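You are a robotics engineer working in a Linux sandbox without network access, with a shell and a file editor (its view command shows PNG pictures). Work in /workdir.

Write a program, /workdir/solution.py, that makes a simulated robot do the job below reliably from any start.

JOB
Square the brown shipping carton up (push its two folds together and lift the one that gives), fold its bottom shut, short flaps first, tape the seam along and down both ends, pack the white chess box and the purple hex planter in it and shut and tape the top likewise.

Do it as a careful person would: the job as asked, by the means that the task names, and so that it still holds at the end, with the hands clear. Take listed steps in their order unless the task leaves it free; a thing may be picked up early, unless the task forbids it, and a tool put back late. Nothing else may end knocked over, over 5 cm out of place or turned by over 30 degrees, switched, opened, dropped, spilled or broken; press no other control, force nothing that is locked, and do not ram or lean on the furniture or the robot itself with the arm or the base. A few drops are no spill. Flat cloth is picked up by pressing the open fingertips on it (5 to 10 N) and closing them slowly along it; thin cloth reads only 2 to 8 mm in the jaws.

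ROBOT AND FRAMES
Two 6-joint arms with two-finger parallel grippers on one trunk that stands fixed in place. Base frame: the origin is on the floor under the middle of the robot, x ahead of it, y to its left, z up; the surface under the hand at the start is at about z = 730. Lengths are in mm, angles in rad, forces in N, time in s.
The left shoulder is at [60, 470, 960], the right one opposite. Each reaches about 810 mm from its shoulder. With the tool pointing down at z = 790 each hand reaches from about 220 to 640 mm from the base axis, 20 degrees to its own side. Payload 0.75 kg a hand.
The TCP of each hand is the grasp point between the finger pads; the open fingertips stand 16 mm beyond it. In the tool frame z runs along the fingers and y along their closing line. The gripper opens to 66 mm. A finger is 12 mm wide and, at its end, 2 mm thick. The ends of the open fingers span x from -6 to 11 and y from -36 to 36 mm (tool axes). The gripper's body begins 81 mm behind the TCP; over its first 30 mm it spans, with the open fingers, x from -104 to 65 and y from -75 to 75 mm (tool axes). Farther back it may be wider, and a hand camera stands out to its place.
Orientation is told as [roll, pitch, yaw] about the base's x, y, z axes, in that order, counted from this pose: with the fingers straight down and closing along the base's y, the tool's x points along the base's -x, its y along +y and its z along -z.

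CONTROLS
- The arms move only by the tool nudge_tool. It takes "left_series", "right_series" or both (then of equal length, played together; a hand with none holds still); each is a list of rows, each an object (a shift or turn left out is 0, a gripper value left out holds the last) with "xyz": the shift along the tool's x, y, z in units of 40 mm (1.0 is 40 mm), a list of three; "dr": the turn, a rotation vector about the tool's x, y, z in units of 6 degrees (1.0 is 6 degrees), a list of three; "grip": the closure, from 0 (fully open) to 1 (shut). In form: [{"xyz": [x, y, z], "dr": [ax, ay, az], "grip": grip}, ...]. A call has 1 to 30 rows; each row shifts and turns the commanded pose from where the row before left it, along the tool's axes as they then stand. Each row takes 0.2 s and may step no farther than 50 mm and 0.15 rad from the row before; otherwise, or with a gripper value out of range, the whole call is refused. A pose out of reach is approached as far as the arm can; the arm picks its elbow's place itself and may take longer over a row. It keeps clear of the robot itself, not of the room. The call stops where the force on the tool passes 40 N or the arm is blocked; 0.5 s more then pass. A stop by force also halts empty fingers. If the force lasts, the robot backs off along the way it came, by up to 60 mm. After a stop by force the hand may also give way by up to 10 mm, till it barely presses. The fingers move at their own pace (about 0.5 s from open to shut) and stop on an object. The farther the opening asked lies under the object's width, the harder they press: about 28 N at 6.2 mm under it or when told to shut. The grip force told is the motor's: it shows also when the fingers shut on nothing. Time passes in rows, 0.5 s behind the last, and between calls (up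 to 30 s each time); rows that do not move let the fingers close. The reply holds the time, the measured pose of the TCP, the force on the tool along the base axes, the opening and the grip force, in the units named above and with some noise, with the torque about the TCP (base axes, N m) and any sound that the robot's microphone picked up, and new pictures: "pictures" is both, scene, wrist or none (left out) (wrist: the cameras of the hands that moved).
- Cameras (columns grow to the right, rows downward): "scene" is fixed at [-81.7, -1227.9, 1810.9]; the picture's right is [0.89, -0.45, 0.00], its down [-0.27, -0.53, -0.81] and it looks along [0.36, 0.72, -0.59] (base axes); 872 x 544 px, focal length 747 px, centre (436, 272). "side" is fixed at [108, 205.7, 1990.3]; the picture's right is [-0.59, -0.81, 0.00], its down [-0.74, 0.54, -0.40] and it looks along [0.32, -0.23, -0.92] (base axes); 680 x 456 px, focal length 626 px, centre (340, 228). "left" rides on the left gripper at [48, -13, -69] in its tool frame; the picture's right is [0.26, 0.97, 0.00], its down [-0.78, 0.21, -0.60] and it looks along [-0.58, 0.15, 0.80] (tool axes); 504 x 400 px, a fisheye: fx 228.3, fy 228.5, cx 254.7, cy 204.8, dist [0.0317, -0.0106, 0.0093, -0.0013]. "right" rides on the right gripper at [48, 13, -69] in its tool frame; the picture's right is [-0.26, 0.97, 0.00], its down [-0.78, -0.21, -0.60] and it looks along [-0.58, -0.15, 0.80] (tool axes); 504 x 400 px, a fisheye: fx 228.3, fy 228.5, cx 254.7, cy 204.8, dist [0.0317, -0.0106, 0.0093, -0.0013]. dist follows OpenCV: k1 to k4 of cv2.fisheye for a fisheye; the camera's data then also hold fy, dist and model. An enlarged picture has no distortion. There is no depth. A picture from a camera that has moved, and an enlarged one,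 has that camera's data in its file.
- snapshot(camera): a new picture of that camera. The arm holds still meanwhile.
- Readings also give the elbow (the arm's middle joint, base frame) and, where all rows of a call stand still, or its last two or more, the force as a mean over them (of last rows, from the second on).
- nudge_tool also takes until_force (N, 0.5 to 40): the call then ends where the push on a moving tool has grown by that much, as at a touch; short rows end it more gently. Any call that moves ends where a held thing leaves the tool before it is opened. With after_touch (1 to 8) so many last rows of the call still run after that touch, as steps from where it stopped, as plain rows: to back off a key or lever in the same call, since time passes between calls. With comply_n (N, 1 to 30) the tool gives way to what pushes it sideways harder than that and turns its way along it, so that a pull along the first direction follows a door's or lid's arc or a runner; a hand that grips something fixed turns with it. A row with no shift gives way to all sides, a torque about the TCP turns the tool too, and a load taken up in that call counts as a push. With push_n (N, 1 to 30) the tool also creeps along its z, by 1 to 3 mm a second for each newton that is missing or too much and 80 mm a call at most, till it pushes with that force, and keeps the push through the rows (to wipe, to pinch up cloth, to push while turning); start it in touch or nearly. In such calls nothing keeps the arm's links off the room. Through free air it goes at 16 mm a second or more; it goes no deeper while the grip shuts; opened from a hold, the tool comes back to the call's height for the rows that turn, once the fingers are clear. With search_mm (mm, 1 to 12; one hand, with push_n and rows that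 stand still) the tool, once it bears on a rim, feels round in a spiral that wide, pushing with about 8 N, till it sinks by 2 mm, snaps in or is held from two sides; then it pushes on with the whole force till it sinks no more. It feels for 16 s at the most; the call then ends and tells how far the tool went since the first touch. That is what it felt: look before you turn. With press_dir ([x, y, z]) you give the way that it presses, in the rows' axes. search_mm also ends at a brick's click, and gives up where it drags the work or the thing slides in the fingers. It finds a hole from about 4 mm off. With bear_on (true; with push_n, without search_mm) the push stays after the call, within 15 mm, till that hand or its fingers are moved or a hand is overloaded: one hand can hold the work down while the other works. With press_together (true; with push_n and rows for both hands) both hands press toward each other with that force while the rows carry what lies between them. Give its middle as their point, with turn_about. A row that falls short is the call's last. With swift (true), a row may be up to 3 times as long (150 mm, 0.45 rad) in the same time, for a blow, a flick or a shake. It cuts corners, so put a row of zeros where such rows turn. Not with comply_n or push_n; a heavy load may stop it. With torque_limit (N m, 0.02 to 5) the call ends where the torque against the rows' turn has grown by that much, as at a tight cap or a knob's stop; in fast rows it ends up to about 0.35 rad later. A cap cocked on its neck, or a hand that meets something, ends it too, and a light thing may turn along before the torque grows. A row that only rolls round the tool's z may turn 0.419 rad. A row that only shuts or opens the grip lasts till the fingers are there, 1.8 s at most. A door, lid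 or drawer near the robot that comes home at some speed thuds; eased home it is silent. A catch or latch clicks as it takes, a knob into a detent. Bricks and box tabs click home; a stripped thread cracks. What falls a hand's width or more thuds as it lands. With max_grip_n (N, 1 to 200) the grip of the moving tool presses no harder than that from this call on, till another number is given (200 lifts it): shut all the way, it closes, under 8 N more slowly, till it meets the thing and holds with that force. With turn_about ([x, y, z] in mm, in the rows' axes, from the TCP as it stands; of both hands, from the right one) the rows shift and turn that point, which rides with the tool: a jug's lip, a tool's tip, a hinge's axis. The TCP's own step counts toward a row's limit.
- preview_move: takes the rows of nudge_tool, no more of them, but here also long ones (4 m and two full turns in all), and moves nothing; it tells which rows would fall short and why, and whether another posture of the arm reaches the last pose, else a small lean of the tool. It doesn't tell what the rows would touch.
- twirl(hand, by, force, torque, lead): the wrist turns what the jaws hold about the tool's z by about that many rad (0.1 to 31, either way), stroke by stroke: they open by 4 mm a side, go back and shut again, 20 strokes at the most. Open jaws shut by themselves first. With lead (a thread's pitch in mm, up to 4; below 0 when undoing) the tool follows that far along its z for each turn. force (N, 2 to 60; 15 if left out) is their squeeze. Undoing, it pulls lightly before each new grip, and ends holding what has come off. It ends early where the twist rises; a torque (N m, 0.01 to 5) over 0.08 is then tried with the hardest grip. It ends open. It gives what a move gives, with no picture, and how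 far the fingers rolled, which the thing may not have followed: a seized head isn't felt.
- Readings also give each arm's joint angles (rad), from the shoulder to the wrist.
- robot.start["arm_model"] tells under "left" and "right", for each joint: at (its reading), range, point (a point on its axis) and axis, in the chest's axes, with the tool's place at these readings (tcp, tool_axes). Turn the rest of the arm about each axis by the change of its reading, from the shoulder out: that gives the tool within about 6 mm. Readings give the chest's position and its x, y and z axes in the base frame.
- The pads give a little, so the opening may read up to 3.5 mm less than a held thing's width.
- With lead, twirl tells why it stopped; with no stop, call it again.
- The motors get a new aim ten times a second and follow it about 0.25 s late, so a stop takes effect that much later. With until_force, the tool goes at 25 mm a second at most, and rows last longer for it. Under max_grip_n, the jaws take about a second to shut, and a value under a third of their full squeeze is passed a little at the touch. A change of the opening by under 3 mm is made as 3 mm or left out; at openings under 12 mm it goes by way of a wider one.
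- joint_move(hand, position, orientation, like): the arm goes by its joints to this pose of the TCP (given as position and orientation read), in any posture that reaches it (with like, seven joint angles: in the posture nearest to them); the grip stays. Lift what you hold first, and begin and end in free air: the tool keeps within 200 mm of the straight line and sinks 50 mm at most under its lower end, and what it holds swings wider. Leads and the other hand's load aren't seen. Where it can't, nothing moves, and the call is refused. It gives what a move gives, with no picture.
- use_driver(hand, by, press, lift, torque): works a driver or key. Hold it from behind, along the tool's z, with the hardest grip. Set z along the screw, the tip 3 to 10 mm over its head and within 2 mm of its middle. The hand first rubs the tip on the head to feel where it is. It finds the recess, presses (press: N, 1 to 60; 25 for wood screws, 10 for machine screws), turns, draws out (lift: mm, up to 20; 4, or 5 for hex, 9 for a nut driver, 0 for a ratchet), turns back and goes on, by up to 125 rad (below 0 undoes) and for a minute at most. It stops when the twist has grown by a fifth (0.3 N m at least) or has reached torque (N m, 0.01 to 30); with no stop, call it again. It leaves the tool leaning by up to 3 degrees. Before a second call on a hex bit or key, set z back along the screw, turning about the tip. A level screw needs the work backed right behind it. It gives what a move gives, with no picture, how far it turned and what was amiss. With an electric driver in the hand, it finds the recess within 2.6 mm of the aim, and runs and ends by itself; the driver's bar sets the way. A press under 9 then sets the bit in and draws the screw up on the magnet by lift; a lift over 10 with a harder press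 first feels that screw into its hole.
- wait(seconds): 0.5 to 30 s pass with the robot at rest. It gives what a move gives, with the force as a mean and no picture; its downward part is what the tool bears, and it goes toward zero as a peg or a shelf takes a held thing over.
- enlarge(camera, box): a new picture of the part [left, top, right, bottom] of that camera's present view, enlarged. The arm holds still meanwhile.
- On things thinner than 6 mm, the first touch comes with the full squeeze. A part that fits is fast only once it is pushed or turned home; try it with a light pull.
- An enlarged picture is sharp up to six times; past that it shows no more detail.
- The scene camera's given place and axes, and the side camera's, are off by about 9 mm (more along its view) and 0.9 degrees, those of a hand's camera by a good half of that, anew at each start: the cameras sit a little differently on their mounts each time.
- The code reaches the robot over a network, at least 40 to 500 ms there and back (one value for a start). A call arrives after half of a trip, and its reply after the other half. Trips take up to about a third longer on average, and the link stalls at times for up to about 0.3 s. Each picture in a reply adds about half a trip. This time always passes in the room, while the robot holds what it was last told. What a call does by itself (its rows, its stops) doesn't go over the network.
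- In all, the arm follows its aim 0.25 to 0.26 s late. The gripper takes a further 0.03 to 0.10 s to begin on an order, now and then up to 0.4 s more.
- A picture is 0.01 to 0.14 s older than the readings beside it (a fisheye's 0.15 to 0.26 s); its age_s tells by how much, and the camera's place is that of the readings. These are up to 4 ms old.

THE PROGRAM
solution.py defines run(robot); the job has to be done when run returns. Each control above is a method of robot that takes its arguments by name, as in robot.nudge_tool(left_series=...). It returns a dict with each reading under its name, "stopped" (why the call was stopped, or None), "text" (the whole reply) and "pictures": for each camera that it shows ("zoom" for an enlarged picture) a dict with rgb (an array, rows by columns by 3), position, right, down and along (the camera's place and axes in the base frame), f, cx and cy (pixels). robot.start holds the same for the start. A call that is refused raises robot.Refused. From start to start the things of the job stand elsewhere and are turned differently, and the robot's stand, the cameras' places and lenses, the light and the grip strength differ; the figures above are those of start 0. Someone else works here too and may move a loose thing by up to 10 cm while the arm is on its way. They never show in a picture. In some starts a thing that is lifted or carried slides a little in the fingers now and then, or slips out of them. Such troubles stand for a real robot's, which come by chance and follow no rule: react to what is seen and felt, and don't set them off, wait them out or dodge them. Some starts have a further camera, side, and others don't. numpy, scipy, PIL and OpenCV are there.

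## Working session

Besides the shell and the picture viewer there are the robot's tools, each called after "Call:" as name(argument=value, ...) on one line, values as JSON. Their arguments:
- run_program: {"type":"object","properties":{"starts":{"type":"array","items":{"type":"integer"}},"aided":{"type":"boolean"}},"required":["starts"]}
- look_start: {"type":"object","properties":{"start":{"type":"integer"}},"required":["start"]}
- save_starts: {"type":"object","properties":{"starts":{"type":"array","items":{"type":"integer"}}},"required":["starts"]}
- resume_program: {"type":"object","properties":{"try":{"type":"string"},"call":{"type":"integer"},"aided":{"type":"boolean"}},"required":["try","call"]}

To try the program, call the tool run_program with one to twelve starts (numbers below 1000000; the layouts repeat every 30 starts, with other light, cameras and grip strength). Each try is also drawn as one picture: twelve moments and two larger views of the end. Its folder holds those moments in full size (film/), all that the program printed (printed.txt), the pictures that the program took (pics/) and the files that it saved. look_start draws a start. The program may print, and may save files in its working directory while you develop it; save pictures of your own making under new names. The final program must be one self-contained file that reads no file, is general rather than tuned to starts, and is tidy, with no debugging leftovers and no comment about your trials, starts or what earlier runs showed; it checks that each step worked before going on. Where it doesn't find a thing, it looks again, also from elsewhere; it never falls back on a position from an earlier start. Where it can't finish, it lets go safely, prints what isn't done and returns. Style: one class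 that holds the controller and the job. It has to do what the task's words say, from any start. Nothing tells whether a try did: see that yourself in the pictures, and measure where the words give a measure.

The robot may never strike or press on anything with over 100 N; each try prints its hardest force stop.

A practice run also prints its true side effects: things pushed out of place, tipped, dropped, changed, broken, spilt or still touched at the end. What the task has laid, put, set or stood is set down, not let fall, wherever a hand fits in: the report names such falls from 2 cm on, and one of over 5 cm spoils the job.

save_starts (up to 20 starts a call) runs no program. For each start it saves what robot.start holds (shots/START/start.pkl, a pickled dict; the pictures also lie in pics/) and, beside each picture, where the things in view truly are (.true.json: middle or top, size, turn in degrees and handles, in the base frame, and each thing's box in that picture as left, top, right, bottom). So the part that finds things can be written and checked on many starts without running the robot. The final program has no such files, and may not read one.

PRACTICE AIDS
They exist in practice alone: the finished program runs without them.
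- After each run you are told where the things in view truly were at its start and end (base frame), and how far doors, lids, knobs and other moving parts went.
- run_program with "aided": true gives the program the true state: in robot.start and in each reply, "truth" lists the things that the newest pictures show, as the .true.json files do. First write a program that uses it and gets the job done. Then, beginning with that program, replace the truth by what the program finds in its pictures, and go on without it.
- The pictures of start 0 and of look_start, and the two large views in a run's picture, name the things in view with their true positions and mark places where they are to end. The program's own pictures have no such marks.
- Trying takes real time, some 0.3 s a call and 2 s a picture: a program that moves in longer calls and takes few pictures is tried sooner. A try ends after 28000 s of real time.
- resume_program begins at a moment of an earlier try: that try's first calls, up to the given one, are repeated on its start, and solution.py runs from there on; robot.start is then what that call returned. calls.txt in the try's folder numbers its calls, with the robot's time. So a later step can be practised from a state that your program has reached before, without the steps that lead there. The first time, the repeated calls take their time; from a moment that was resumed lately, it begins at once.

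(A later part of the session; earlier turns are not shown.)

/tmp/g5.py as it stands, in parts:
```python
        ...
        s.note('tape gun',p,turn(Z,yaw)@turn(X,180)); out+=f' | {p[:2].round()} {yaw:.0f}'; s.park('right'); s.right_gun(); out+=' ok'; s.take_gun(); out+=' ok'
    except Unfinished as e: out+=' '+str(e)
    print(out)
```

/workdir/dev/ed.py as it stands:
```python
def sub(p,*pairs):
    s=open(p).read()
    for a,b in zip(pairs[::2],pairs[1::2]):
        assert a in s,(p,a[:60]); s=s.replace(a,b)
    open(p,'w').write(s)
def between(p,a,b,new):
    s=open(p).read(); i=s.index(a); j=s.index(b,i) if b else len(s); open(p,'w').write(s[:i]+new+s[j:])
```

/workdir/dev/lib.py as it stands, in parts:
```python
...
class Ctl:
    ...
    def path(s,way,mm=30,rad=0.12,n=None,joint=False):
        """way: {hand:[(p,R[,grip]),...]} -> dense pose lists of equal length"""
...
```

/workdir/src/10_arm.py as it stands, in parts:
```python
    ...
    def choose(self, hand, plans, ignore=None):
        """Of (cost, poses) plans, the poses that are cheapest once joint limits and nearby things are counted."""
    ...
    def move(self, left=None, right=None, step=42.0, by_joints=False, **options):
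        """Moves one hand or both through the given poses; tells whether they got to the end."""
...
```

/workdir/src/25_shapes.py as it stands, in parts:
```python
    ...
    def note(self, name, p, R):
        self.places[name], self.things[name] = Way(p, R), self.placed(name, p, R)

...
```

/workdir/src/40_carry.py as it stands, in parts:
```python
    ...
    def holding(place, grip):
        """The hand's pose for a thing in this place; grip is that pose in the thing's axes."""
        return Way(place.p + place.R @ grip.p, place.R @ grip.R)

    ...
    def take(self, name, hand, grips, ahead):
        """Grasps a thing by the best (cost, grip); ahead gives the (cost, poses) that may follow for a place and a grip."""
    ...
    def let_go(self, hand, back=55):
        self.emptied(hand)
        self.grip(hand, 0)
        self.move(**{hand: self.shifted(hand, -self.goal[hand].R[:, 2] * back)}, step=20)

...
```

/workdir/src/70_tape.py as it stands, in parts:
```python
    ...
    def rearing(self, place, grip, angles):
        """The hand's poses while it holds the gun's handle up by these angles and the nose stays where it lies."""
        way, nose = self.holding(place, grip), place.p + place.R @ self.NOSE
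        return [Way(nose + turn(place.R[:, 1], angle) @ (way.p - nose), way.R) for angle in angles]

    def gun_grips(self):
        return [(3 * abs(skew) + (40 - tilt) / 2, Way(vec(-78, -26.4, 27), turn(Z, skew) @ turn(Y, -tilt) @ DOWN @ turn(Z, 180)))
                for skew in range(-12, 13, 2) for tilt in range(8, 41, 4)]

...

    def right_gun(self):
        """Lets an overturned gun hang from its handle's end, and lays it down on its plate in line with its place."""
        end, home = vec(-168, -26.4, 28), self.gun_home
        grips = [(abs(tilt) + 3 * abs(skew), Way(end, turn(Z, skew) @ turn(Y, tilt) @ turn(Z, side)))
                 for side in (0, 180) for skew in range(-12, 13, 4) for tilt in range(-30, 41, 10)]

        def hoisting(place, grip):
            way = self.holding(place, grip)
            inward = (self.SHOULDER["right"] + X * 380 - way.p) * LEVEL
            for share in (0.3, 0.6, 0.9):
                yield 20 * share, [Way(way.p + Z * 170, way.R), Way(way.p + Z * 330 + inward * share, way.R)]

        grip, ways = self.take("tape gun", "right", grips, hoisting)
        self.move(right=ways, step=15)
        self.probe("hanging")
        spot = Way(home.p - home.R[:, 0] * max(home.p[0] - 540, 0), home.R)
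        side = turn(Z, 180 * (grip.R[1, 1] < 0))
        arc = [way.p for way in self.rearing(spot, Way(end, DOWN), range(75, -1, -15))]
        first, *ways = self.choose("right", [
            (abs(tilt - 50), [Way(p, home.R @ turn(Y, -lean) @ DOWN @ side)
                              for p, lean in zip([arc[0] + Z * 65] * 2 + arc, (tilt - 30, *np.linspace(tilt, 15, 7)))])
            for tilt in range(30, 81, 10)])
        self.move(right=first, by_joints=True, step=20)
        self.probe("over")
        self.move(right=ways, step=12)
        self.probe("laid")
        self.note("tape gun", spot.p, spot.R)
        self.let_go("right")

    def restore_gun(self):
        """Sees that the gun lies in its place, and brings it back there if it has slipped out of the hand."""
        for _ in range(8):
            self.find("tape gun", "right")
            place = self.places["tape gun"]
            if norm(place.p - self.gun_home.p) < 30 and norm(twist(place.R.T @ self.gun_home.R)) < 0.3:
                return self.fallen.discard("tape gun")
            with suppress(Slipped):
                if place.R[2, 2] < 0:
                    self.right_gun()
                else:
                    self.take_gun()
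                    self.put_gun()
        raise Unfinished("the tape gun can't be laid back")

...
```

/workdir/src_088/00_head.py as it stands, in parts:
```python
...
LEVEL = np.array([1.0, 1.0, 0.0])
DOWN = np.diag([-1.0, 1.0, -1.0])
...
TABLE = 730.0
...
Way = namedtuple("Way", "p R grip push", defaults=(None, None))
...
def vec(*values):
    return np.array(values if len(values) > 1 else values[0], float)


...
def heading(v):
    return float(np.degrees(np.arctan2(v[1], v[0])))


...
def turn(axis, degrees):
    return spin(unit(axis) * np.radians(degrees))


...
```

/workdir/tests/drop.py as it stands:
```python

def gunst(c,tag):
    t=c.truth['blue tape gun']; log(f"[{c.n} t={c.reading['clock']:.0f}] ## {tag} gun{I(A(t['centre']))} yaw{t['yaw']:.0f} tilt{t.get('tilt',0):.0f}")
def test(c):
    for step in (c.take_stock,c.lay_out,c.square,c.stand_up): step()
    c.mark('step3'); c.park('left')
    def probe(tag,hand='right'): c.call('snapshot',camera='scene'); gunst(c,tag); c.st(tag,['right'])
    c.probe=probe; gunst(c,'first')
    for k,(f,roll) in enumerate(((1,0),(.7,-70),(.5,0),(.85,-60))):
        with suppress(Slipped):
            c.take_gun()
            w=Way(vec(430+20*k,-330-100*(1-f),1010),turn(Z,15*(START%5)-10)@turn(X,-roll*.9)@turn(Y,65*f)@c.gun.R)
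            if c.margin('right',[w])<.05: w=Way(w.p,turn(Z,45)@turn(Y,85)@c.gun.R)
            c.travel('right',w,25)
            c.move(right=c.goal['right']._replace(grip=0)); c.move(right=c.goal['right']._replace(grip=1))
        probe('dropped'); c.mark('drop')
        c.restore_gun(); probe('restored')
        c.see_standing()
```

```bash
cd /workdir && python3 - <<'E'
import sys; sys.path.insert(0,'dev')
from ed import *
sub('src/70_tape.py','(40 - tilt) / 2,','1.5 * (40 - tilt),')
between('src/70_tape.py','    def right_gun(self','    def restore_gun(self','''    def right_gun(self):
        """Lets an overturned gun hang from its handle's end, and lays it down on its plate near its place."""
        end = vec(-168, -26.4, 28)
        grips = [(abs(tilt) + 3 * abs(skew) + side / 6, Way(end, turn(Z, skew) @ turn(Y, tilt) @ turn(Z, side)))
                 for side in (0, 180) for skew in range(-12, 13, 4) for tilt in range(-30, 41, 10)]

        def hoisting(place, grip):
            way = self.holding(place, grip)
            inward = (self.SHOULDER["right"] + X * 380 - way.p) * LEVEL
            for share in (0.3, 0.6, 0.9):
                yield 20 * share, [Way(way.p + Z * 170, way.R), Way(way.p + Z * 330 + inward * share, way.R)]

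        grip, ways = self.take("tape gun", "right", grips, hoisting)
        self.move(right=ways, step=15)
        self.probe("hanging")
        spot, side, plans = vec(540, self.gun_home.p[1] - 20, TABLE), turn(Z, 180 * (grip.R[1, 1] < 0)), []
        for yaw, tilt in product(range(-40, 11, 10), range(30, 81, 10)):
            arc = [way.p for way in self.rearing(Way(spot, turn(Z, yaw)), Way(end, DOWN), range(75, -1, -15))]
            plans.append((abs(tilt - 50) + abs(yaw + 10),
                          [Way(p, turn(Z, yaw) @ turn(Y, -lean) @ DOWN @ side)
                           for p, lean in zip([arc[0] + Z * 65] * 2 + arc, (tilt - 30, *np.linspace(tilt, 15, 7)))]))
        first, *ways = self.choose("right", plans)
        self.move(right=first, by_joints=True, step=20)
        self.probe("over")
        self.move(right=ways, step=12)
        self.probe("laid")
        self.note("tape gun", spot, turn(Z, heading(ways[-1].R[:, 2])))
        self.let_go("right")

''')
E
tools/build; sed -i "s/out+=' '+str(e)/out+=' '+str(e)+__import__('traceback').format_exc().split('in choose')[0][-260:-150]/" /tmp/g5.py; python3 /tmp/g5.py
```

```text
1835 solution.py
0 home[ 672. -488.] 1 tilt39 skew12 q[-0.17  0.46  1.7   0.69  0.4   2.19] 0.1s | [ 533. -491.] -165 ok ok
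1 home[ 800. -552.] -3 tilt40 skew6 q[-0.2   0.89  0.91  0.27  0.67  2.74] 1.2s | [ 517. -341.] -128 ok ok
2 home[ 654. -496.] -11 tilt28 skew0 q[-0.06  0.45  1.51 -0.1   0.69 -2.95] 0.1s | [ 484. -484.] 113 ok ok
3 home[ 722. -583.] 15 tilt40 skew0 q[-0.37  0.73  1.23  0.65  0.69  2.12] 0.1s | [ 461. -498.] 108 ok ok
4 home[ 616. -550.] -1 tilt24 skew0 q[-0.23  0.42  1.51  0.13  0.8   2.86] 0.1s | [ 573. -438.] 171 ok ok
5 home[ 772. -627.] -13 tilt36 skew8 q[-0.29  0.86  0.9   0.18  0.76  2.85] 0.1s | [ 555. -372.] 6 ok ok
6 home[ 669. -566.] 6 tilt40 skew0 q[-0.32  0.5   1.64  0.7   0.43  2.17] 0.1s | [ 520. -474.] -47 ok ok
7 home[ 805. -512.] -4 tilt39 skew10 q[-0.14  0.89  0.91  0.26  0.67  2.76] 1.2s | [ 531. -353.] 99 ok ok
8 home[ 685. -609.] -7 tilt28 skew2 q[-0.3   0.63  1.2   0.14  0.83  2.86] 0.1s | [ 493. -333.] -65 ok ok
9 home[ 673. -550.] -17 tilt28 skew0 q[-0.14  0.53  1.39 -0.11  0.74 -2.92] 0.1s | [ 563. -487.] 37 ok ok
10 home[ 626. -580.] 13 tilt40 skew0 q[-0.43  0.44  1.74  0.89  0.54  1.81] 0.1s | [ 574. -504.] 118 ok ok
11 home[ 607. -670.] -22 tilt24 skew10 q[-0.43  0.47  1.41  0.12  0.84  2.86] 0.1s | [ 467. -440.] 37 ok ok
12 home[ 688. -604.] -4 tilt28 skew0 q[-0.3   0.64  1.18  0.15  0.84  2.85] 0.1s | [ 483. -342.] -112 ok ok
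13 home[ 609. -586.] -3 tilt20 skew0 q[-0.29  0.48  1.36  0.1   0.96  2.86] 0.1s | [ 562. -362.] 112 ok ok
14 home[ 813. -610.] -2 tilt40 skew0 q[-0.28  1.03  0.64  0.22  0.79  2.8 ] 0.1s | [ 558. -471.] 73 ok ok
15 home[ 694. -469.] -7 tilt28 skew-4 q[-0.01  0.58  1.28 -0.12  0.79 -2.89] 0.1s | [ 540. -371.] -56 ok ok
19 home[ 646. -488.] 0 tilt24 skew6 q[-0.11  0.49  1.39  0.12  0.85  2.87] 0.1s | [ 505. -346.] -81 ok ok
20 home[ 711. -467.] -9 tilt32 skew0 q[ 0.    0.59  1.34 -0.14  0.66 -2.9 ] 0.1s | [ 486. -449.] -136 ok ok
21 home[ 633. -600.] -23 tilt24 skew-2 q[-0.23  0.48  1.41 -0.11  0.84 -2.88] 0.1s | [ 552. -417.] 76 ok ok
22 home[ 699. -491.] -15 tilt28 skew0 q[-0.02  0.6   1.26 -0.15  0.8  -2.82] 0.2s | [ 498. -506.] -148 ok ok
23 home[ 698. -569.] -8 tilt32 skew2 q[-0.22  0.58  1.35  0.1   0.65  2.97] 0.1s | [ 540. -409.] -134 ok ok
28 home[ 653. -537.] -16 tilt24 skew-4 q[-0.12  0.51  1.35 -0.12  0.86 -2.85] 0.1s | [ 561. -355.] 96 ok ok
29 home[ 631. -475.] 4 tilt24 skew2 q[-0.09  0.44  1.47  0.11  0.81  2.89] 0.1s | [ 457. -439.] 7 ok ok
```

```bash
cd /workdir && tools/build tests/drop.py
```

```text
2000 solution.py
```

Call:
run_program(starts=[4,11,13,21,7,15], aided=true)

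```text
start 4: the program ran to its end; ended at 366 s after 226 calls; force stops 0; side effects: none; picture: runs/089_start4/film.png
truly, at the start (base frame, mm): white chess box middle [476.0, 177.0, 749.0], turned -9.0 degrees; brown shipping carton inside top [467.0, -183.0, 803.0], turned 153.0 degrees; purple hex planter middle [361.0, 39.0, 751.0], turned 28.0 degrees; brown shipping carton left top flap middle [440.0, -312.0, 738.0], turned to 0.0 degrees (shut 90.0, open 0.0); brown shipping carton front top flap middle [407.0, -300.0, 732.0], turned to 0.0 degrees (shut 90.0, open 0.0); brown shipping carton left wall middle [478.0, -239.0, 738.0], turned to 2.0 degrees (shut 90.0, open 0.0); brown shipping carton back bottom flap middle [362.0, -82.0, 741.0], turned to 0.0 degrees (shut 90.0, open 0.0); brown shipping carton left bottom flap middle [516.0, -166.0, 738.0], turned to 0.0 degrees (shut 90.0, open 0.0); brown shipping carton back top flap middle [283.0, -235.0, 741.0], turned to 0.0 degrees (shut 90.0, open 0.0); blue tape gun middle [580.0, -558.0, 759.0], turned -1.0 degrees; brown shipping carton front bottom flap middle [487.0, -146.0, 732.0], turned to 0.0 degrees (shut 90.0, open 0.0); brown shipping carton back wall middle [323.0, -159.0, 741.0], turned to 178.0 degrees (shut 90.0, open 0.0); brown shipping carton right top flap middle [254.0, -216.0, 734.0], turned to -0.0 degrees (shut 90.0, open 0.0); carton leaflet middle [816.0, -263.0, 863.0], turned -91.0 degrees
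truly, at the end (base frame, mm): brown shipping carton middle [291.0, -180.0, 851.0], turned -43.0 degrees; white chess box middle [521.0, 196.0, 749.0], turned -90.0 degrees; brown shipping carton inside top [340.0, -128.0, 896.0], turned -43.0 degrees; purple hex planter middle [292.0, 196.0, 751.0], turned 29.0 degrees; brown shipping carton right bottom flap middle [419.0, -202.0, 934.0], turned to 0.4 degrees (shut 90.0, open 0.0); brown shipping carton right wall middle [419.0, -202.0, 851.0], turned to 88.4 degrees (shut 90.0, open 0.0); brown shipping carton front bottom flap middle [291.0, -179.0, 938.0], turned to 0.7 degrees (shut 90.0, open 0.0); blue tape gun middle [320.0, -313.0, 779.0], turned 20.0 degrees; brown shipping carton back bottom flap middle [392.0, -78.0, 938.0], turned to -0.2 degrees (shut 90.0, open 0.0); brown shipping carton right top flap middle [419.0, -202.0, 769.0], turned to 0.0 degrees (shut 90.0, open 0.0); brown shipping carton back wall middle [392.0, -78.0, 851.0], turned to 91.6 degrees (shut 90.0, open 0.0); brown shipping carton front top flap middle [291.0, -179.0, 765.0], turned to 1.2 degrees (shut 90.0, open 0.0); brown shipping carton left bottom flap middle [264.0, -55.0, 934.0], turned to 0.0 degrees (shut 90.0, open 0.0); brown shipping carton back top flap middle [391.0, -79.0, 765.0], turned to 1.6 degrees (shut 90.0, open 0.0); brown shipping carton left wall middle [264.0, -55.0, 851.0], turned to 88.4 degrees (shut 90.0, open 0.0); brown shipping carton left top flap middle [264.0, -55.0, 769.0], turned to 0.0 degrees (shut 90.0, open 0.0)
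truly, parts that move: brown shipping carton left top flap turns from 90 (shut) to 0 (open) degrees: 0 at the start, 0 to 0.1 on the way, 0 at the end; brown shipping carton front top flap turns from 90 (shut) to 0 (open) degrees: 0 at the start, 0 to 4.8 on the way, 1.2 at the end; brown shipping carton left wall turns from 90 (shut) to 0 (open) degrees: 2 at the start, 2 to 135 on the way, 88.4 at the end; brown shipping carton back bottom flap turns from 90 (shut) to 0 (open) degrees: 0 at the start, -2.8 to 0.6 on the way, -0.2 at the end; brown shipping carton left bottom flap turns from 90 (shut) to 0 (open) degrees: 0 at the start, 0 to 0.5 on the way, 0 at the end; brown shipping carton back top flap turns from 90 (shut) to 0 (open) degrees: 0 at the start, 0 to 1.6 on the way, 1.6 at the end; brown shipping carton front bottom flap turns from 90 (shut) to 0 (open) degrees: 0 at the start, 0 to 0.7 on the way, 0.7 at the end; brown shipping carton back wall turns from 90 (shut) to 0 (open) degrees: 178 at the start, 45 to 178 on the way, 91.6 at the end

start 11: the program ran to its end; ended at 318 s after 186 calls; force stops 0; side effects: none; picture: runs/089_start11/film.png
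truly, at the start (base frame, mm): brown shipping carton middle [410.0, -267.0, 732.0], turned -69.0 degrees; white chess box middle [517.0, -56.0, 749.0], turned -80.0 degrees; brown shipping carton inside top [369.0, -283.0, 803.0], turned -69.0 degrees; purple hex planter middle [445.0, 80.0, 751.0], turned 142.0 degrees; brown shipping carton back bottom flap middle [379.0, -428.0, 741.0], turned to 0.0 degrees (shut 90.0, open 0.0); brown shipping carton back wall middle [460.0, -398.0, 741.0], turned to 178.0 degrees (shut 90.0, open 0.0); brown shipping carton front bottom flap middle [329.0, -298.0, 732.0], turned to 0.0 degrees (shut 90.0, open 0.0); brown shipping carton left bottom flap middle [321.0, -263.0, 738.0], turned to 0.0 degrees (shut 90.0, open 0.0); brown shipping carton left wall middle [398.0, -234.0, 738.0], turned to 2.0 degrees (shut 90.0, open 0.0); brown shipping carton back top flap middle [540.0, -368.0, 741.0], turned to 0.0 degrees (shut 90.0, open 0.0); brown shipping carton front top flap middle [491.0, -237.0, 732.0], turned to 0.0 degrees (shut 90.0, open 0.0); brown shipping carton left top flap middle [475.0, -205.0, 738.0], turned to 0.0 degrees (shut 90.0, open 0.0); blue tape gun middle [571.0, -665.0, 759.0], turned -22.0 degrees
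truly, at the end (base frame, mm): brown shipping carton middle [230.0, -64.0, 851.0], turned -65.0 degrees; white chess box middle [519.0, 192.0, 749.0], turned -91.0 degrees; brown shipping carton inside top [296.0, -34.0, 896.0], turned -65.0 degrees; purple hex planter middle [297.0, 191.0, 751.0], turned 142.0 degrees; brown shipping carton right bottom flap middle [344.0, -140.0, 934.0], turned to -0.0 degrees (shut 90.0, open 0.0); brown shipping carton right wall middle [344.0, -140.0, 851.0], turned to 81.7 degrees (shut 90.0, open 0.0); blue tape gun middle [453.0, -496.0, 759.0], turned 30.0 degrees; brown shipping carton right top flap middle [344.0, -140.0, 769.0], turned to -0.0 degrees (shut 90.0, open 0.0); brown shipping carton back bottom flap middle [368.0, -22.0, 938.0], turned to -0.7 degrees (shut 90.0, open 0.0); brown shipping carton front bottom flap middle [231.0, -64.0, 938.0], turned to 1.3 degrees (shut 90.0, open 0.0); brown shipping carton back wall middle [368.0, -22.0, 851.0], turned to 98.3 degrees (shut 90.0, open 0.0); brown shipping carton back top flap middle [367.0, -22.0, 765.0], turned to 1.2 degrees (shut 90.0, open 0.0); carton leaflet middle [791.0, -307.0, 863.0], turned -93.0 degrees; brown shipping carton front top flap middle [230.0, -64.0, 765.0], turned to -0.2 degrees (shut 90.0, open 0.0); brown shipping carton left bottom flap middle [254.0, 54.0, 934.0], turned to 0.0 degrees (shut 90.0, open 0.0)
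truly, parts that move: brown shipping carton back bottom flap turns from 90 (shut) to 0 (open) degrees: 0 at the start, -2 to 0 on the way, -0.7 at the end; brown shipping carton back wall turns from 90 (shut) to 0 (open) degrees: 178 at the start, 45 to 178 on the way, 98.3 at the end; brown shipping carton front bottom flap turns from 90 (shut) to 0 (open) degrees: 0 at the start, 0 to 1.3 on the way, 1.3 at the end; brown shipping carton left bottom flap turns from 90 (shut) to 0 (open) degrees: 0 at the start, 0 to 0 on the way, 0 at the end; brown shipping carton left wall turns from 90 (shut) to 0 (open) degrees: 2 at the start, 2 to 135 on the way, 88.3 at the end; brown shipping carton back top flap turns from 90 (shut) to 0 (open) degrees: 0 at the start, 0 to 1.3 on the way, 1.2 at the end; brown shipping carton front top flap turns from 90 (shut) to 0 (open) degrees: 0 at the start, -0.2 to 5.2 on the way, -0.2 at the end; brown shipping carton left top flap turns from 90 (shut) to 0 (open) degrees: 0 at the start, 0 to 0 on the way, 0 at the end

start 13: the program ran to its end; ended at 321 s after 162 calls; force stops 0; side effects: none; picture: runs/089_start13/film.png
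truly, at the start (base frame, mm): white chess box middle [526.0, 90.0, 749.0], turned -89.0 degrees; brown shipping carton inside top [421.0, -133.0, 803.0], turned -98.0 degrees; purple hex planter middle [325.0, 138.0, 751.0], turned -140.0 degrees; brown shipping carton back wall middle [445.0, -278.0, 741.0], turned to 178.0 degrees (shut 90.0, open 0.0); brown shipping carton back top flap middle [531.0, -290.0, 741.0], turned to 0.0 degrees (shut 90.0, open 0.0); brown shipping carton back bottom flap middle [360.0, -265.0, 741.0], turned to 0.0 degrees (shut 90.0, open 0.0); brown shipping carton front top flap middle [551.0, -152.0, 732.0], turned to 0.0 degrees (shut 90.0, open 0.0); brown shipping carton front bottom flap middle [380.0, -127.0, 732.0], turned to 0.0 degrees (shut 90.0, open 0.0); brown shipping carton left wall middle [470.0, -105.0, 738.0], turned to 2.0 degrees (shut 90.0, open 0.0); brown shipping carton left top flap middle [552.0, -116.0, 738.0], turned to 0.0 degrees (shut 90.0, open 0.0); brown shipping carton left bottom flap middle [389.0, -93.0, 738.0], turned to 0.0 degrees (shut 90.0, open 0.0); blue tape gun middle [573.0, -593.0, 759.0], turned -3.0 degrees; carton leaflet middle [814.0, -264.0, 863.0], turned -92.0 degrees
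truly, at the end (base frame, mm): brown shipping carton middle [265.0, -150.0, 851.0], turned -49.0 degrees; white chess box middle [508.0, 202.0, 749.0], turned -89.0 degrees; brown shipping carton inside top [319.0, -103.0, 896.0], turned -49.0 degrees; purple hex planter middle [285.0, 202.0, 751.0], turned -143.0 degrees; brown shipping carton right bottom flap middle [393.0, -189.0, 934.0], turned to -0.0 degrees (shut 90.0, open 0.0); brown shipping carton right wall middle [393.0, -189.0, 851.0], turned to 84.8 degrees (shut 90.0, open 0.0); blue tape gun middle [319.0, -273.0, 779.0], turned -20.0 degrees; brown shipping carton front bottom flap middle [265.0, -150.0, 938.0], turned to 0.4 degrees (shut 90.0, open 0.0); brown shipping carton back bottom flap middle [382.0, -66.0, 938.0], turned to -0.5 degrees (shut 90.0, open 0.0); brown shipping carton right top flap middle [393.0, -189.0, 769.0], turned to -0.0 degrees (shut 90.0, open 0.0); brown shipping carton back wall middle [381.0, -66.0, 851.0], turned to 95.2 degrees (shut 90.0, open 0.0); brown shipping carton front top flap middle [265.0, -150.0, 765.0], turned to 1.2 degrees (shut 90.0, open 0.0); brown shipping carton left bottom flap middle [253.0, -27.0, 934.0], turned to 0.0 degrees (shut 90.0, open 0.0); brown shipping carton back top flap middle [381.0, -67.0, 765.0], turned to 0.9 degrees (shut 90.0, open 0.0); brown shipping carton left wall middle [253.0, -27.0, 851.0], turned to 84.8 degrees (shut 90.0, open 0.0); brown shipping carton left top flap middle [253.0, -27.0, 769.0], turned to 0.0 degrees (shut 90.0, open 0.0)
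truly, parts that move: brown shipping carton back wall turns from 90 (shut) to 0 (open) degrees: 178 at the start, 45 to 178 on the way, 95.2 at the end; brown shipping carton back top flap turns from 90 (shut) to 0 (open) degrees: 0 at the start, 0 to 0.9 on the way, 0.9 at the end; brown shipping carton back bottom flap turns from 90 (shut) to 0 (open) degrees: 0 at the start, -2.3 to 0 on the way, -0.5 at the end; brown shipping carton front top flap turns from 90 (shut) to 0 (open) degrees: 0 at the start, 0 to 3.3 on the way, 1.2 at the end; brown shipping carton front bottom flap turns from 90 (shut) to 0 (open) degrees: 0 at the start, 0 to 0.4 on the way, 0.4 at the end; brown shipping carton left wall turns from 90 (shut) to 0 (open) degrees: 2 at the start, 2 to 135 on the way, 84.8 at the end; brown shipping carton left top flap turns from 90 (shut) to 0 (open) degrees: 0 at the start, 0 to 0 on the way, 0 at the end; brown shipping carton left bottom flap turns from 90 (shut) to 0 (open) degrees: 0 at the start, 0 to 0 on the way, 0 at the end

start 21: the program ran to its end; ended at 274 s after 161 calls; force stops 0; side effects: none; picture: runs/089_start21/film.png
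truly, at the start (base frame, mm): brown shipping carton middle [532.0, -199.0, 732.0], turned -101.0 degrees; white chess box middle [386.0, 187.0, 749.0], turned 149.0 degrees; brown shipping carton inside top [488.0, -190.0, 803.0], turned -101.0 degrees; purple hex planter middle [482.0, -18.0, 751.0], turned -35.0 degrees; brown shipping carton back bottom flap middle [420.0, -319.0, 741.0], turned to 0.0 degrees (shut 90.0, open 0.0); brown shipping carton back wall middle [504.0, -336.0, 741.0], turned to 178.0 degrees (shut 90.0, open 0.0); brown shipping carton front bottom flap middle [447.0, -182.0, 732.0], turned to 0.0 degrees (shut 90.0, open 0.0); brown shipping carton back top flap middle [589.0, -354.0, 741.0], turned to 0.0 degrees (shut 90.0, open 0.0); brown shipping carton left bottom flap middle [458.0, -149.0, 738.0], turned to 0.0 degrees (shut 90.0, open 0.0); brown shipping carton left wall middle [539.0, -165.0, 738.0], turned to 2.0 degrees (shut 90.0, open 0.0); brown shipping carton front top flap middle [617.0, -216.0, 732.0], turned to 0.0 degrees (shut 90.0, open 0.0); brown shipping carton left top flap middle [620.0, -181.0, 738.0], turned to 0.0 degrees (shut 90.0, open 0.0); blue tape gun middle [597.0, -594.0, 759.0], turned -23.0 degrees; carton leaflet middle [824.0, -250.0, 863.0], turned -90.0 degrees
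truly, at the end (base frame, mm): brown shipping carton middle [261.0, -118.0, 851.0], turned -46.0 degrees; white chess box middle [291.0, 196.0, 749.0], turned 90.0 degrees; brown shipping carton inside top [312.0, -68.0, 896.0], turned -46.0 degrees; purple hex planter middle [509.0, 197.0, 751.0], turned -35.0 degrees; brown shipping carton right bottom flap middle [393.0, -153.0, 934.0], turned to 1.3 degrees (shut 90.0, open 0.0); brown shipping carton right wall middle [393.0, -154.0, 851.0], turned to 81.2 degrees (shut 90.0, open 0.0); blue tape gun middle [368.0, -420.0, 759.0], turned 14.0 degrees; brown shipping carton front bottom flap middle [261.0, -118.0, 938.0], turned to 0.7 degrees (shut 90.0, open 0.0); brown shipping carton right top flap middle [393.0, -154.0, 769.0], turned to 0.0 degrees (shut 90.0, open 0.0); brown shipping carton back bottom flap middle [378.0, -35.0, 938.0], turned to -0.2 degrees (shut 90.0, open 0.0); brown shipping carton back wall middle [378.0, -35.0, 851.0], turned to 98.8 degrees (shut 90.0, open 0.0); brown shipping carton front top flap middle [261.0, -118.0, 765.0], turned to 0.9 degrees (shut 90.0, open 0.0); brown shipping carton left bottom flap middle [245.0, 1.0, 934.0], turned to 0.0 degrees (shut 90.0, open 0.0); brown shipping carton back top flap middle [377.0, -35.0, 765.0], turned to 1.1 degrees (shut 90.0, open 0.0); brown shipping carton left wall middle [245.0, 1.0, 851.0], turned to 81.2 degrees (shut 90.0, open 0.0); carton leaflet middle [824.0, -250.0, 863.0], turned -90.0 degrees
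truly, parts that move: brown shipping carton back bottom flap turns from 90 (shut) to 0 (open) degrees: 0 at the start, -2.5 to 0 on the way, -0.2 at the end; brown shipping carton back wall turns from 90 (shut) to 0 (open) degrees: 178 at the start, 45 to 178 on the way, 98.8 at the end; brown shipping carton front bottom flap turns from 90 (shut) to 0 (open) degrees: 0 at the start, 0 to 0.7 on the way, 0.7 at the end; brown shipping carton back top flap turns from 90 (shut) to 0 (open) degrees: 0 at the start, 0 to 1.1 on the way, 1.1 at the end; brown shipping carton left bottom flap turns from 90 (shut) to 0 (open) degrees: 0 at the start, 0 to 0 on the way, 0 at the end; brown shipping carton left wall turns from 90 (shut) to 0 (open) degrees: 2 at the start, 2 to 135 on the way, 81.2 at the end; brown shipping carton front top flap turns from 90 (shut) to 0 (open) degrees: 0 at the start, 0 to 3.9 on the way, 0.9 at the end; brown shipping carton left top flap turns from 90 (shut) to 0 (open) degrees: 0 at the start, 0 to 0 on the way, 0 at the end

start 7: the program ran to its end; ended at 409 s after 197 calls; force stops 0; side effects: none; picture: runs/089_start7/film.png
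truly, at the start (base frame, mm): brown shipping carton middle [487.0, -220.0, 732.0], turned -91.0 degrees; white chess box middle [558.0, 61.0, 749.0], turned 53.0 degrees; brown shipping carton inside top [443.0, -219.0, 803.0], turned -91.0 degrees; purple hex planter middle [562.0, 281.0, 751.0], turned 47.0 degrees; brown shipping carton back bottom flap middle [399.0, -358.0, 741.0], turned to 0.0 degrees (shut 90.0, open 0.0); brown shipping carton back wall middle [485.0, -360.0, 741.0], turned to 178.0 degrees (shut 90.0, open 0.0); brown shipping carton right bottom flap middle [402.0, -393.0, 734.0], turned to -0.0 degrees (shut 90.0, open 0.0); brown shipping carton right wall middle [484.0, -395.0, 734.0], turned to 2.0 degrees (shut 90.0, open 0.0); brown shipping carton front bottom flap middle [401.0, -218.0, 732.0], turned to 0.0 degrees (shut 90.0, open 0.0); brown shipping carton left bottom flap middle [406.0, -183.0, 738.0], turned to 0.0 degrees (shut 90.0, open 0.0); brown shipping carton left wall middle [488.0, -185.0, 738.0], turned to 2.0 degrees (shut 90.0, open 0.0); brown shipping carton back top flap middle [571.0, -361.0, 741.0], turned to 0.0 degrees (shut 90.0, open 0.0); brown shipping carton right top flap middle [567.0, -396.0, 734.0], turned to -0.0 degrees (shut 90.0, open 0.0); brown shipping carton front top flap middle [574.0, -221.0, 732.0], turned to 0.0 degrees (shut 90.0, open 0.0); brown shipping carton left top flap middle [570.0, -186.0, 738.0], turned to 0.0 degrees (shut 90.0, open 0.0)
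truly, at the end (base frame, mm): brown shipping carton middle [292.0, -181.0, 851.0], turned -43.0 degrees; white chess box middle [285.0, 195.0, 749.0], turned 90.0 degrees; brown shipping carton inside top [341.0, -128.0, 896.0], turned -43.0 degrees; purple hex planter middle [507.0, 192.0, 751.0], turned 41.0 degrees; brown shipping carton right bottom flap middle [421.0, -202.0, 934.0], turned to 0.1 degrees (shut 90.0, open 0.0); brown shipping carton right wall middle [421.0, -202.0, 851.0], turned to 88.0 degrees (shut 90.0, open 0.0); brown shipping carton front bottom flap middle [292.0, -180.0, 938.0], turned to 0.2 degrees (shut 90.0, open 0.0); brown shipping carton back bottom flap middle [394.0, -78.0, 938.0], turned to -1.3 degrees (shut 90.0, open 0.0); brown shipping carton right top flap middle [421.0, -202.0, 769.0], turned to 0.2 degrees (shut 90.0, open 0.0); blue tape gun middle [450.0, -427.0, 759.0], turned -41.0 degrees; brown shipping carton back wall middle [393.0, -78.0, 851.0], turned to 92.0 degrees (shut 90.0, open 0.0); brown shipping carton front top flap middle [293.0, -180.0, 765.0], turned to 1.1 degrees (shut 90.0, open 0.0); brown shipping carton left bottom flap middle [264.0, -57.0, 934.0], turned to 0.1 degrees (shut 90.0, open 0.0); brown shipping carton back top flap middle [393.0, -79.0, 765.0], turned to 0.6 degrees (shut 90.0, open 0.0); brown shipping carton left wall middle [264.0, -57.0, 851.0], turned to 88.0 degrees (shut 90.0, open 0.0); brown shipping carton left top flap middle [264.0, -57.0, 769.0], turned to -0.1 degrees (shut 90.0, open 0.0)
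truly, parts that move: brown shipping carton back bottom flap turns from 90 (shut) to 0 (open) degrees: 0 at the start, -1.3 to 0.3 on the way, -1.3 at the end; brown shipping carton back wall turns from 90 (shut) to 0 (open) degrees: 178 at the start, 45 to 178 on the way, 92 at the end; brown shipping carton right bottom flap turns from 90 (shut) to 0 (open) degrees: -0 at the start, -0 to 0.1 on the way, 0.1 at the end; brown shipping carton right wall turns from 90 (shut) to 0 (open) degrees: 2 at the start, 2 to 135 on the way, 88 at the end; brown shipping carton front bottom flap turns from 90 (shut) to 0 (open) degrees: 0 at the start, 0 to 0.2 on the way, 0.2 at the end; brown shipping carton left bottom flap turns from 90 (shut) to 0 (open) degrees: 0 at the start, 0 to 0.1 on the way, 0.1 at the end; brown shipping carton left wall turns from 90 (shut) to 0 (open) degrees: 2 at the start, 2 to 135 on the way, 88 at the end; brown shipping carton back top flap turns from 90 (shut) to 0 (open) degrees: 0 at the start, 0 to 0.6 on the way, 0.6 at the end

start 15: the program ran to its end; ended at 349 s after 199 calls; force stops 0; side effects: none; picture: runs/089_start15/film.png
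truly, at the start (base frame, mm): white chess box middle [287.0, 148.0, 749.0], turned 63.0 degrees; brown shipping carton inside top [403.0, -73.0, 803.0], turned -94.0 degrees; purple hex planter middle [470.0, 86.0, 751.0], turned 25.0 degrees; brown shipping carton back bottom flap middle [353.0, -210.0, 741.0], turned to 0.0 degrees (shut 90.0, open 0.0); brown shipping carton back wall middle [439.0, -216.0, 741.0], turned to 178.0 degrees (shut 90.0, open 0.0); brown shipping carton front bottom flap middle [362.0, -70.0, 732.0], turned to 0.0 degrees (shut 90.0, open 0.0); brown shipping carton back top flap middle [525.0, -221.0, 741.0], turned to 0.0 degrees (shut 90.0, open 0.0); brown shipping carton left bottom flap middle [368.0, -36.0, 738.0], turned to 0.0 degrees (shut 90.0, open 0.0); brown shipping carton left wall middle [450.0, -41.0, 738.0], turned to 2.0 degrees (shut 90.0, open 0.0); brown shipping carton front top flap middle [534.0, -82.0, 732.0], turned to 0.0 degrees (shut 90.0, open 0.0); brown shipping carton left top flap middle [532.0, -46.0, 738.0], turned to 0.0 degrees (shut 90.0, open 0.0)
truly, at the end (base frame, mm): brown shipping carton middle [310.0, -135.0, 851.0], turned -30.0 degrees; white chess box middle [302.0, 191.0, 749.0], turned 90.0 degrees; brown shipping carton inside top [346.0, -73.0, 896.0], turned -30.0 degrees; purple hex planter middle [525.0, 190.0, 751.0], turned 28.0 degrees; brown shipping carton right bottom flap middle [447.0, -133.0, 934.0], turned to 0.3 degrees (shut 90.0, open 0.0); brown shipping carton front bottom flap middle [310.0, -135.0, 938.0], turned to 0.5 degrees (shut 90.0, open 0.0); brown shipping carton right wall middle [448.0, -133.0, 851.0], turned to 80.5 degrees (shut 90.0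, open 0.0); blue tape gun middle [309.0, -219.0, 779.0], turned 2.0 degrees; brown shipping carton right top flap middle [447.0, -133.0, 769.0], turned to 0.0 degrees (shut 90.0, open 0.0); brown shipping carton back bottom flap middle [401.0, -23.0, 938.0], turned to -0.7 degrees (shut 90.0, open 0.0); brown shipping carton front top flap middle [310.0, -135.0, 765.0], turned to 1.1 degrees (shut 90.0, open 0.0); brown shipping carton back wall middle [400.0, -24.0, 851.0], turned to 99.5 degrees (shut 90.0, open 0.0); brown shipping carton left bottom flap middle [263.0, -26.0, 934.0], turned to -0.1 degrees (shut 90.0, open 0.0); brown shipping carton left wall middle [263.0, -26.0, 851.0], turned to 80.5 degrees (shut 90.0, open 0.0); brown shipping carton back top flap middle [400.0, -25.0, 765.0], turned to 1.5 degrees (shut 90.0, open 0.0); brown shipping carton left top flap middle [263.0, -26.0, 769.0], turned to 0.1 degrees (shut 90.0, open 0.0)
truly, parts that move: brown shipping carton back bottom flap turns from 90 (shut) to 0 (open) degrees: 0 at the start, -1.9 to 0.3 on the way, -0.7 at the end; brown shipping carton back wall turns from 90 (shut) to 0 (open) degrees: 178 at the start, 45 to 178 on the way, 99.5 at the end; brown shipping carton front bottom flap turns from 90 (shut) to 0 (open) degrees: 0 at the start, 0 to 0.5 on the way, 0.5 at the end; brown shipping carton back top flap turns from 90 (shut) to 0 (open) degrees: 0 at the start, 0 to 1.9 on the way, 1.5 at the end; brown shipping carton left bottom flap turns from 90 (shut) to 0 (open) degrees: 0 at the start, -0.1 to 0.1 on the way, -0.1 at the end; brown shipping carton left wall turns from 90 (shut) to 0 (open) degrees: 2 at the start, 2 to 135 on the way, 80.5 at the end; brown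 shipping carton front top flap turns from 90 (shut) to 0 (open) degrees: 0 at the start, 0 to 5.1 on the way, 1.1 at the end; brown shipping carton left top flap turns from 90 (shut) to 0 (open) degrees: 0 at the start, 0 to 0.1 on the way, 0.1 at the end
```

```bash
cd /workdir && for s in 4 11 13 21 7 15; do echo "== $s"; sed -n '/==== step3/,$p' runs/089_start$s/log.txt | grep -v -E 'locate tape  False|~~|\^\^' | cut -c1-150; done
```

```text
== 4
[206 t=326.4] ==== step3 (real 251)
[207 t=329] ## first gun(580,-558,759) yaw-1 tilt0
  locate tape  True at(617,-549) err(3,2) 1
  locate tape  True at(616,-549) err(2,2) 0
  gun 0.80/73 p(-80,-26,25) tilt53 err(5,6,-4) rot(-1,-1,-2) lag(5,2,12)
SLIP tape gun [ 428.27 -326.37 1013.63] 365.4
[226 t=365] ## dropped gun(320,-313,779) yaw20 tilt90
[226 t=365.4] dropped |r p(428,-326,1014) lag(2,-4,-4) w0
   try: test(s)
  File "solution.py", line 1998, in test
    probe('dropped'); c.mark('drop')
  File "solution.py", line 1906, in mark
    pickle.dump(s.states,open('marks.pkl','wb')); log(f"[{s.n} t={s.reading['clock']:.1f}] ==== {tag} (real {time.time()-s.t0:.0f})")
AttributeError: Can't get local object 'test.<locals>.probe'
   carton 0.76/390 at(341,-131,851) az-42 w88 (0,0,0,0)(0,0,0,0) err(1,-1,0) 1.0 true w88 B[0 0 1 -0] T[0 0 1 2]
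[226 t=365.4] end (real 281)
== 11
[146 t=242.0] ==== step3 (real 165)
[147 t=245] ## first gun(571,-665,759) yaw-22 tilt0
  locate tape  True at(608,-666) err(4,2) 1
  locate tape  True at(608,-666) err(4,2) 1
  gun 0.74/73 p(-80,-28,19) tilt49 err(2,5,5) rot(1,1,0) lag(2,0,18)
  locate tape  True at(607,-657) err(3,3) 0
  locate tape  True at(607,-658) err(3,2) 0
  gun 0.75/79 p(-81,-26,23) tilt52 err(3,7,1) rot(-3,0,-2) lag(2,0,13)
    heard: thud t=316.2
SLIP tape gun [ 431.78 -326.6  1012.97] 317.4
[186 t=317] ## dropped gun(453,-496,759) yaw30 tilt0
[186 t=317.4] dropped |r p(432,-327,1013) lag(-2,-4,-3) w0
   try: test(s)
  File "solution.py", line 1998, in test
    probe('dropped'); c.mark('drop')
  File "solution.py", line 1906, in mark
    pickle.dump(s.states,open('marks.pkl','wb')); log(f"[{s.n} t={s.reading['clock']:.1f}] ==== {tag} (real {time.time()-s.t0:.0f})")
AttributeError: Can't get local object 'test.<locals>.probe'
   carton 0.78/382 at(343,-132,852) az-43 w88 (0,0,0,0)(0,0,0,0) err(-1,-1,0) 0.9 true w88 B[0 -0 0 -1] T[0 -0 1 1]
[186 t=317.4] end (real 227)
== 13
[142 t=277.3] ==== step3 (real 185)
[143 t=281] ## first gun(573,-593,759) yaw-3 tilt0
  locate tape  True at(606,-592) err(-2,0) -0
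  locate tape  True at(605,-592) err(-3,-1) -0
  gun 0.74/74 p(-78,-27,25) tilt54 err(-2,-1,-7) rot(-2,-1,0) lag(3,-2,14)
    heard: thud t=319.2
SLIP tape gun [ 428.96 -326.1  1009.48] 320.6
[162 t=321] ## dropped gun(319,-273,779) yaw-20 tilt90
[162 t=320.6] dropped |r p(429,-326,1009) lag(1,-4,1) w0
   try: test(s)
  File "solution.py", line 1998, in test
    probe('dropped'); c.mark('drop')
  File "solution.py", line 1906, in mark
    pickle.dump(s.states,open('marks.pkl','wb')); log(f"[{s.n} t={s.reading['clock']:.1f}] ==== {tag} (real {time.time()-s.t0:.0f})")
AttributeError: Can't get local object 'test.<locals>.probe'
   carton 0.72/381 at(342,-130,853) az-42 w88 (0,0,0,0)(0,0,0,0) err(1,0,1) 0.3 true w88 B[0 -0 0 -0] T[0 -0 1 1]
[162 t=320.6] end (real 214)
== 21
[142 t=242.1] ==== step3 (real 164)
[143 t=245] ## first gun(597,-594,759) yaw-23 tilt0
  locate tape  True at(628,-602) err(-2,0) -1
  locate tape  True at(628,-603) err(-2,0) -0
  gun 0.83/72 p(-81,-27,22) tilt51 err(-3,0,4) rot(1,1,0) lag(5,-2,16)
SLIP tape gun [ 427.94 -328.59 1013.19] 273.5
[161 t=274] ## dropped gun(368,-420,759) yaw14 tilt0
[161 t=273.5] dropped |r p(428,-329,1013) lag(2,-2,-3) w0
   try: test(s)
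  File "solution.py", line 1998, in test
    probe('dropped'); c.mark('drop')
  File "solution.py", line 1906, in mark
    pickle.dump(s.states,open('marks.pkl','wb')); log(f"[{s.n} t={s.reading['clock']:.1f}] ==== {tag} (real {time.time()-s.t0:.0f})")
AttributeError: Can't get local object 'test.<locals>.probe'
   carton 0.77/418 at(342,-133,852) az-42 w87 (0,0,0,0)(0,0,0,0) err(0,2,0) 0.4 true w88 B[0 -0 0 -0] T[0 0 1 1]
[161 t=273.5] end (real 189)
== 7
[175 t=357.2] ==== step3 (real 237)
[176 t=361] ## first gun(769,-518,759) yaw-4 tilt0
  locate tape  True at(808,-511) err(1,1) -1
  locate tape  True at(808,-511) err(1,1) -0
  gun 0.83/96 p(-78,-28,25) tilt52 err(2,3,1) rot(0,0,0) lag(4,-1,24)
SLIP tape gun [ 428.63 -327.81 1009.61] 407.7
[197 t=408] ## dropped gun(450,-427,759) yaw-41 tilt0
[197 t=407.7] dropped |r p(429,-328,1010) lag(1,-2,0) w0
   try: test(s)
  File "solution.py", line 1998, in test
    probe('dropped'); c.mark('drop')
  File "solution.py", line 1906, in mark
    pickle.dump(s.states,open('marks.pkl','wb')); log(f"[{s.n} t={s.reading['clock']:.1f}] ==== {tag} (real {time.time()-s.t0:.0f})")
AttributeError: Can't get local object 'test.<locals>.probe'
   carton 0.81/369 at(346,-130,851) az-42 w88 (0,0,0,0)(0,0,0,0) err(0,1,0) 0.7 true w88 B[0 0 0 -1] T[-0 0 1 1]
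[197 t=407.7] end (real 275)
== 15
[180 t=310.8] ==== step3 (real 237)
[181 t=314] ## first gun(658,-473,759) yaw-7 tilt0
  locate tape  True at(688,-465) err(1,2) 1
  locate tape  True at(688,-466) err(1,1) 0
  gun 0.82/92 p(-82,-27,23) tilt52 err(2,4,3) rot(0,0,-1) lag(4,1,15)
    heard: thud t=347.1
SLIP tape gun [ 427.86 -327.57 1011.87] 348.5
[199 t=348] ## dropped gun(309,-219,779) yaw2 tilt90
[199 t=348.5] dropped |r p(428,-328,1012) lag(2,-3,-2) w0
   try: test(s)
  File "solution.py", line 1998, in test
    probe('dropped'); c.mark('drop')
  File "solution.py", line 1906, in mark
    pickle.dump(s.states,open('marks.pkl','wb')); log(f"[{s.n} t={s.reading['clock']:.1f}] ==== {tag} (real {time.time()-s.t0:.0f})")
AttributeError: Can't get local object 'test.<locals>.probe'
   carton 0.84/390 at(342,-131,851) az-43 w88 (0,0,0,0)(0,0,0,0) err(1,-1,-1) 0.5 true w88 B[-0 0 0 -1] T[0 0 1 2]
[199 t=348.5] end (real 268)
```

```bash
cd /workdir && for s in 4 13 15; do tail -1 runs/089_start$s/shots.txt | python3 -c "
import json,sys
s=json.loads(sys.stdin.read()); print([{k:t[k] for k in ('centre','yaw','tilt','handles')} for t in s['truth'] if 'gun' in t['name']])"; done; python3 - <<'E'
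from PIL import Image
import glob
ims=[]
for s in (4,13,15,11):
    f=sorted(glob.glob(f'/workdir/runs/089_start{s}/pics/*scene.png'))[-1]; im=Image.open(f); ims.append(im)
W=Image.new('RGB',(872*2,544*2))
for i,im in enumerate(ims): W.paste(im,(i%2*872,i//2*544))
W.save('/workdir/view/a.png')
E
```

```text
[{'centre': [320.0, -313.0, 779.0], 'yaw': 20.0, 'tilt': 90, 'handles': [[232.0, -346.0, 762.0]]}]
[{'centre': [319.0, -273.0, 779.0], 'yaw': -20.0, 'tilt': 90, 'handles': [[231.0, -241.0, 762.0]]}]
[{'centre': [309.0, -219.0, 779.0], 'yaw': 2.0, 'tilt': 90, 'handles': [[216.0, -222.0, 762.0]]}]
```

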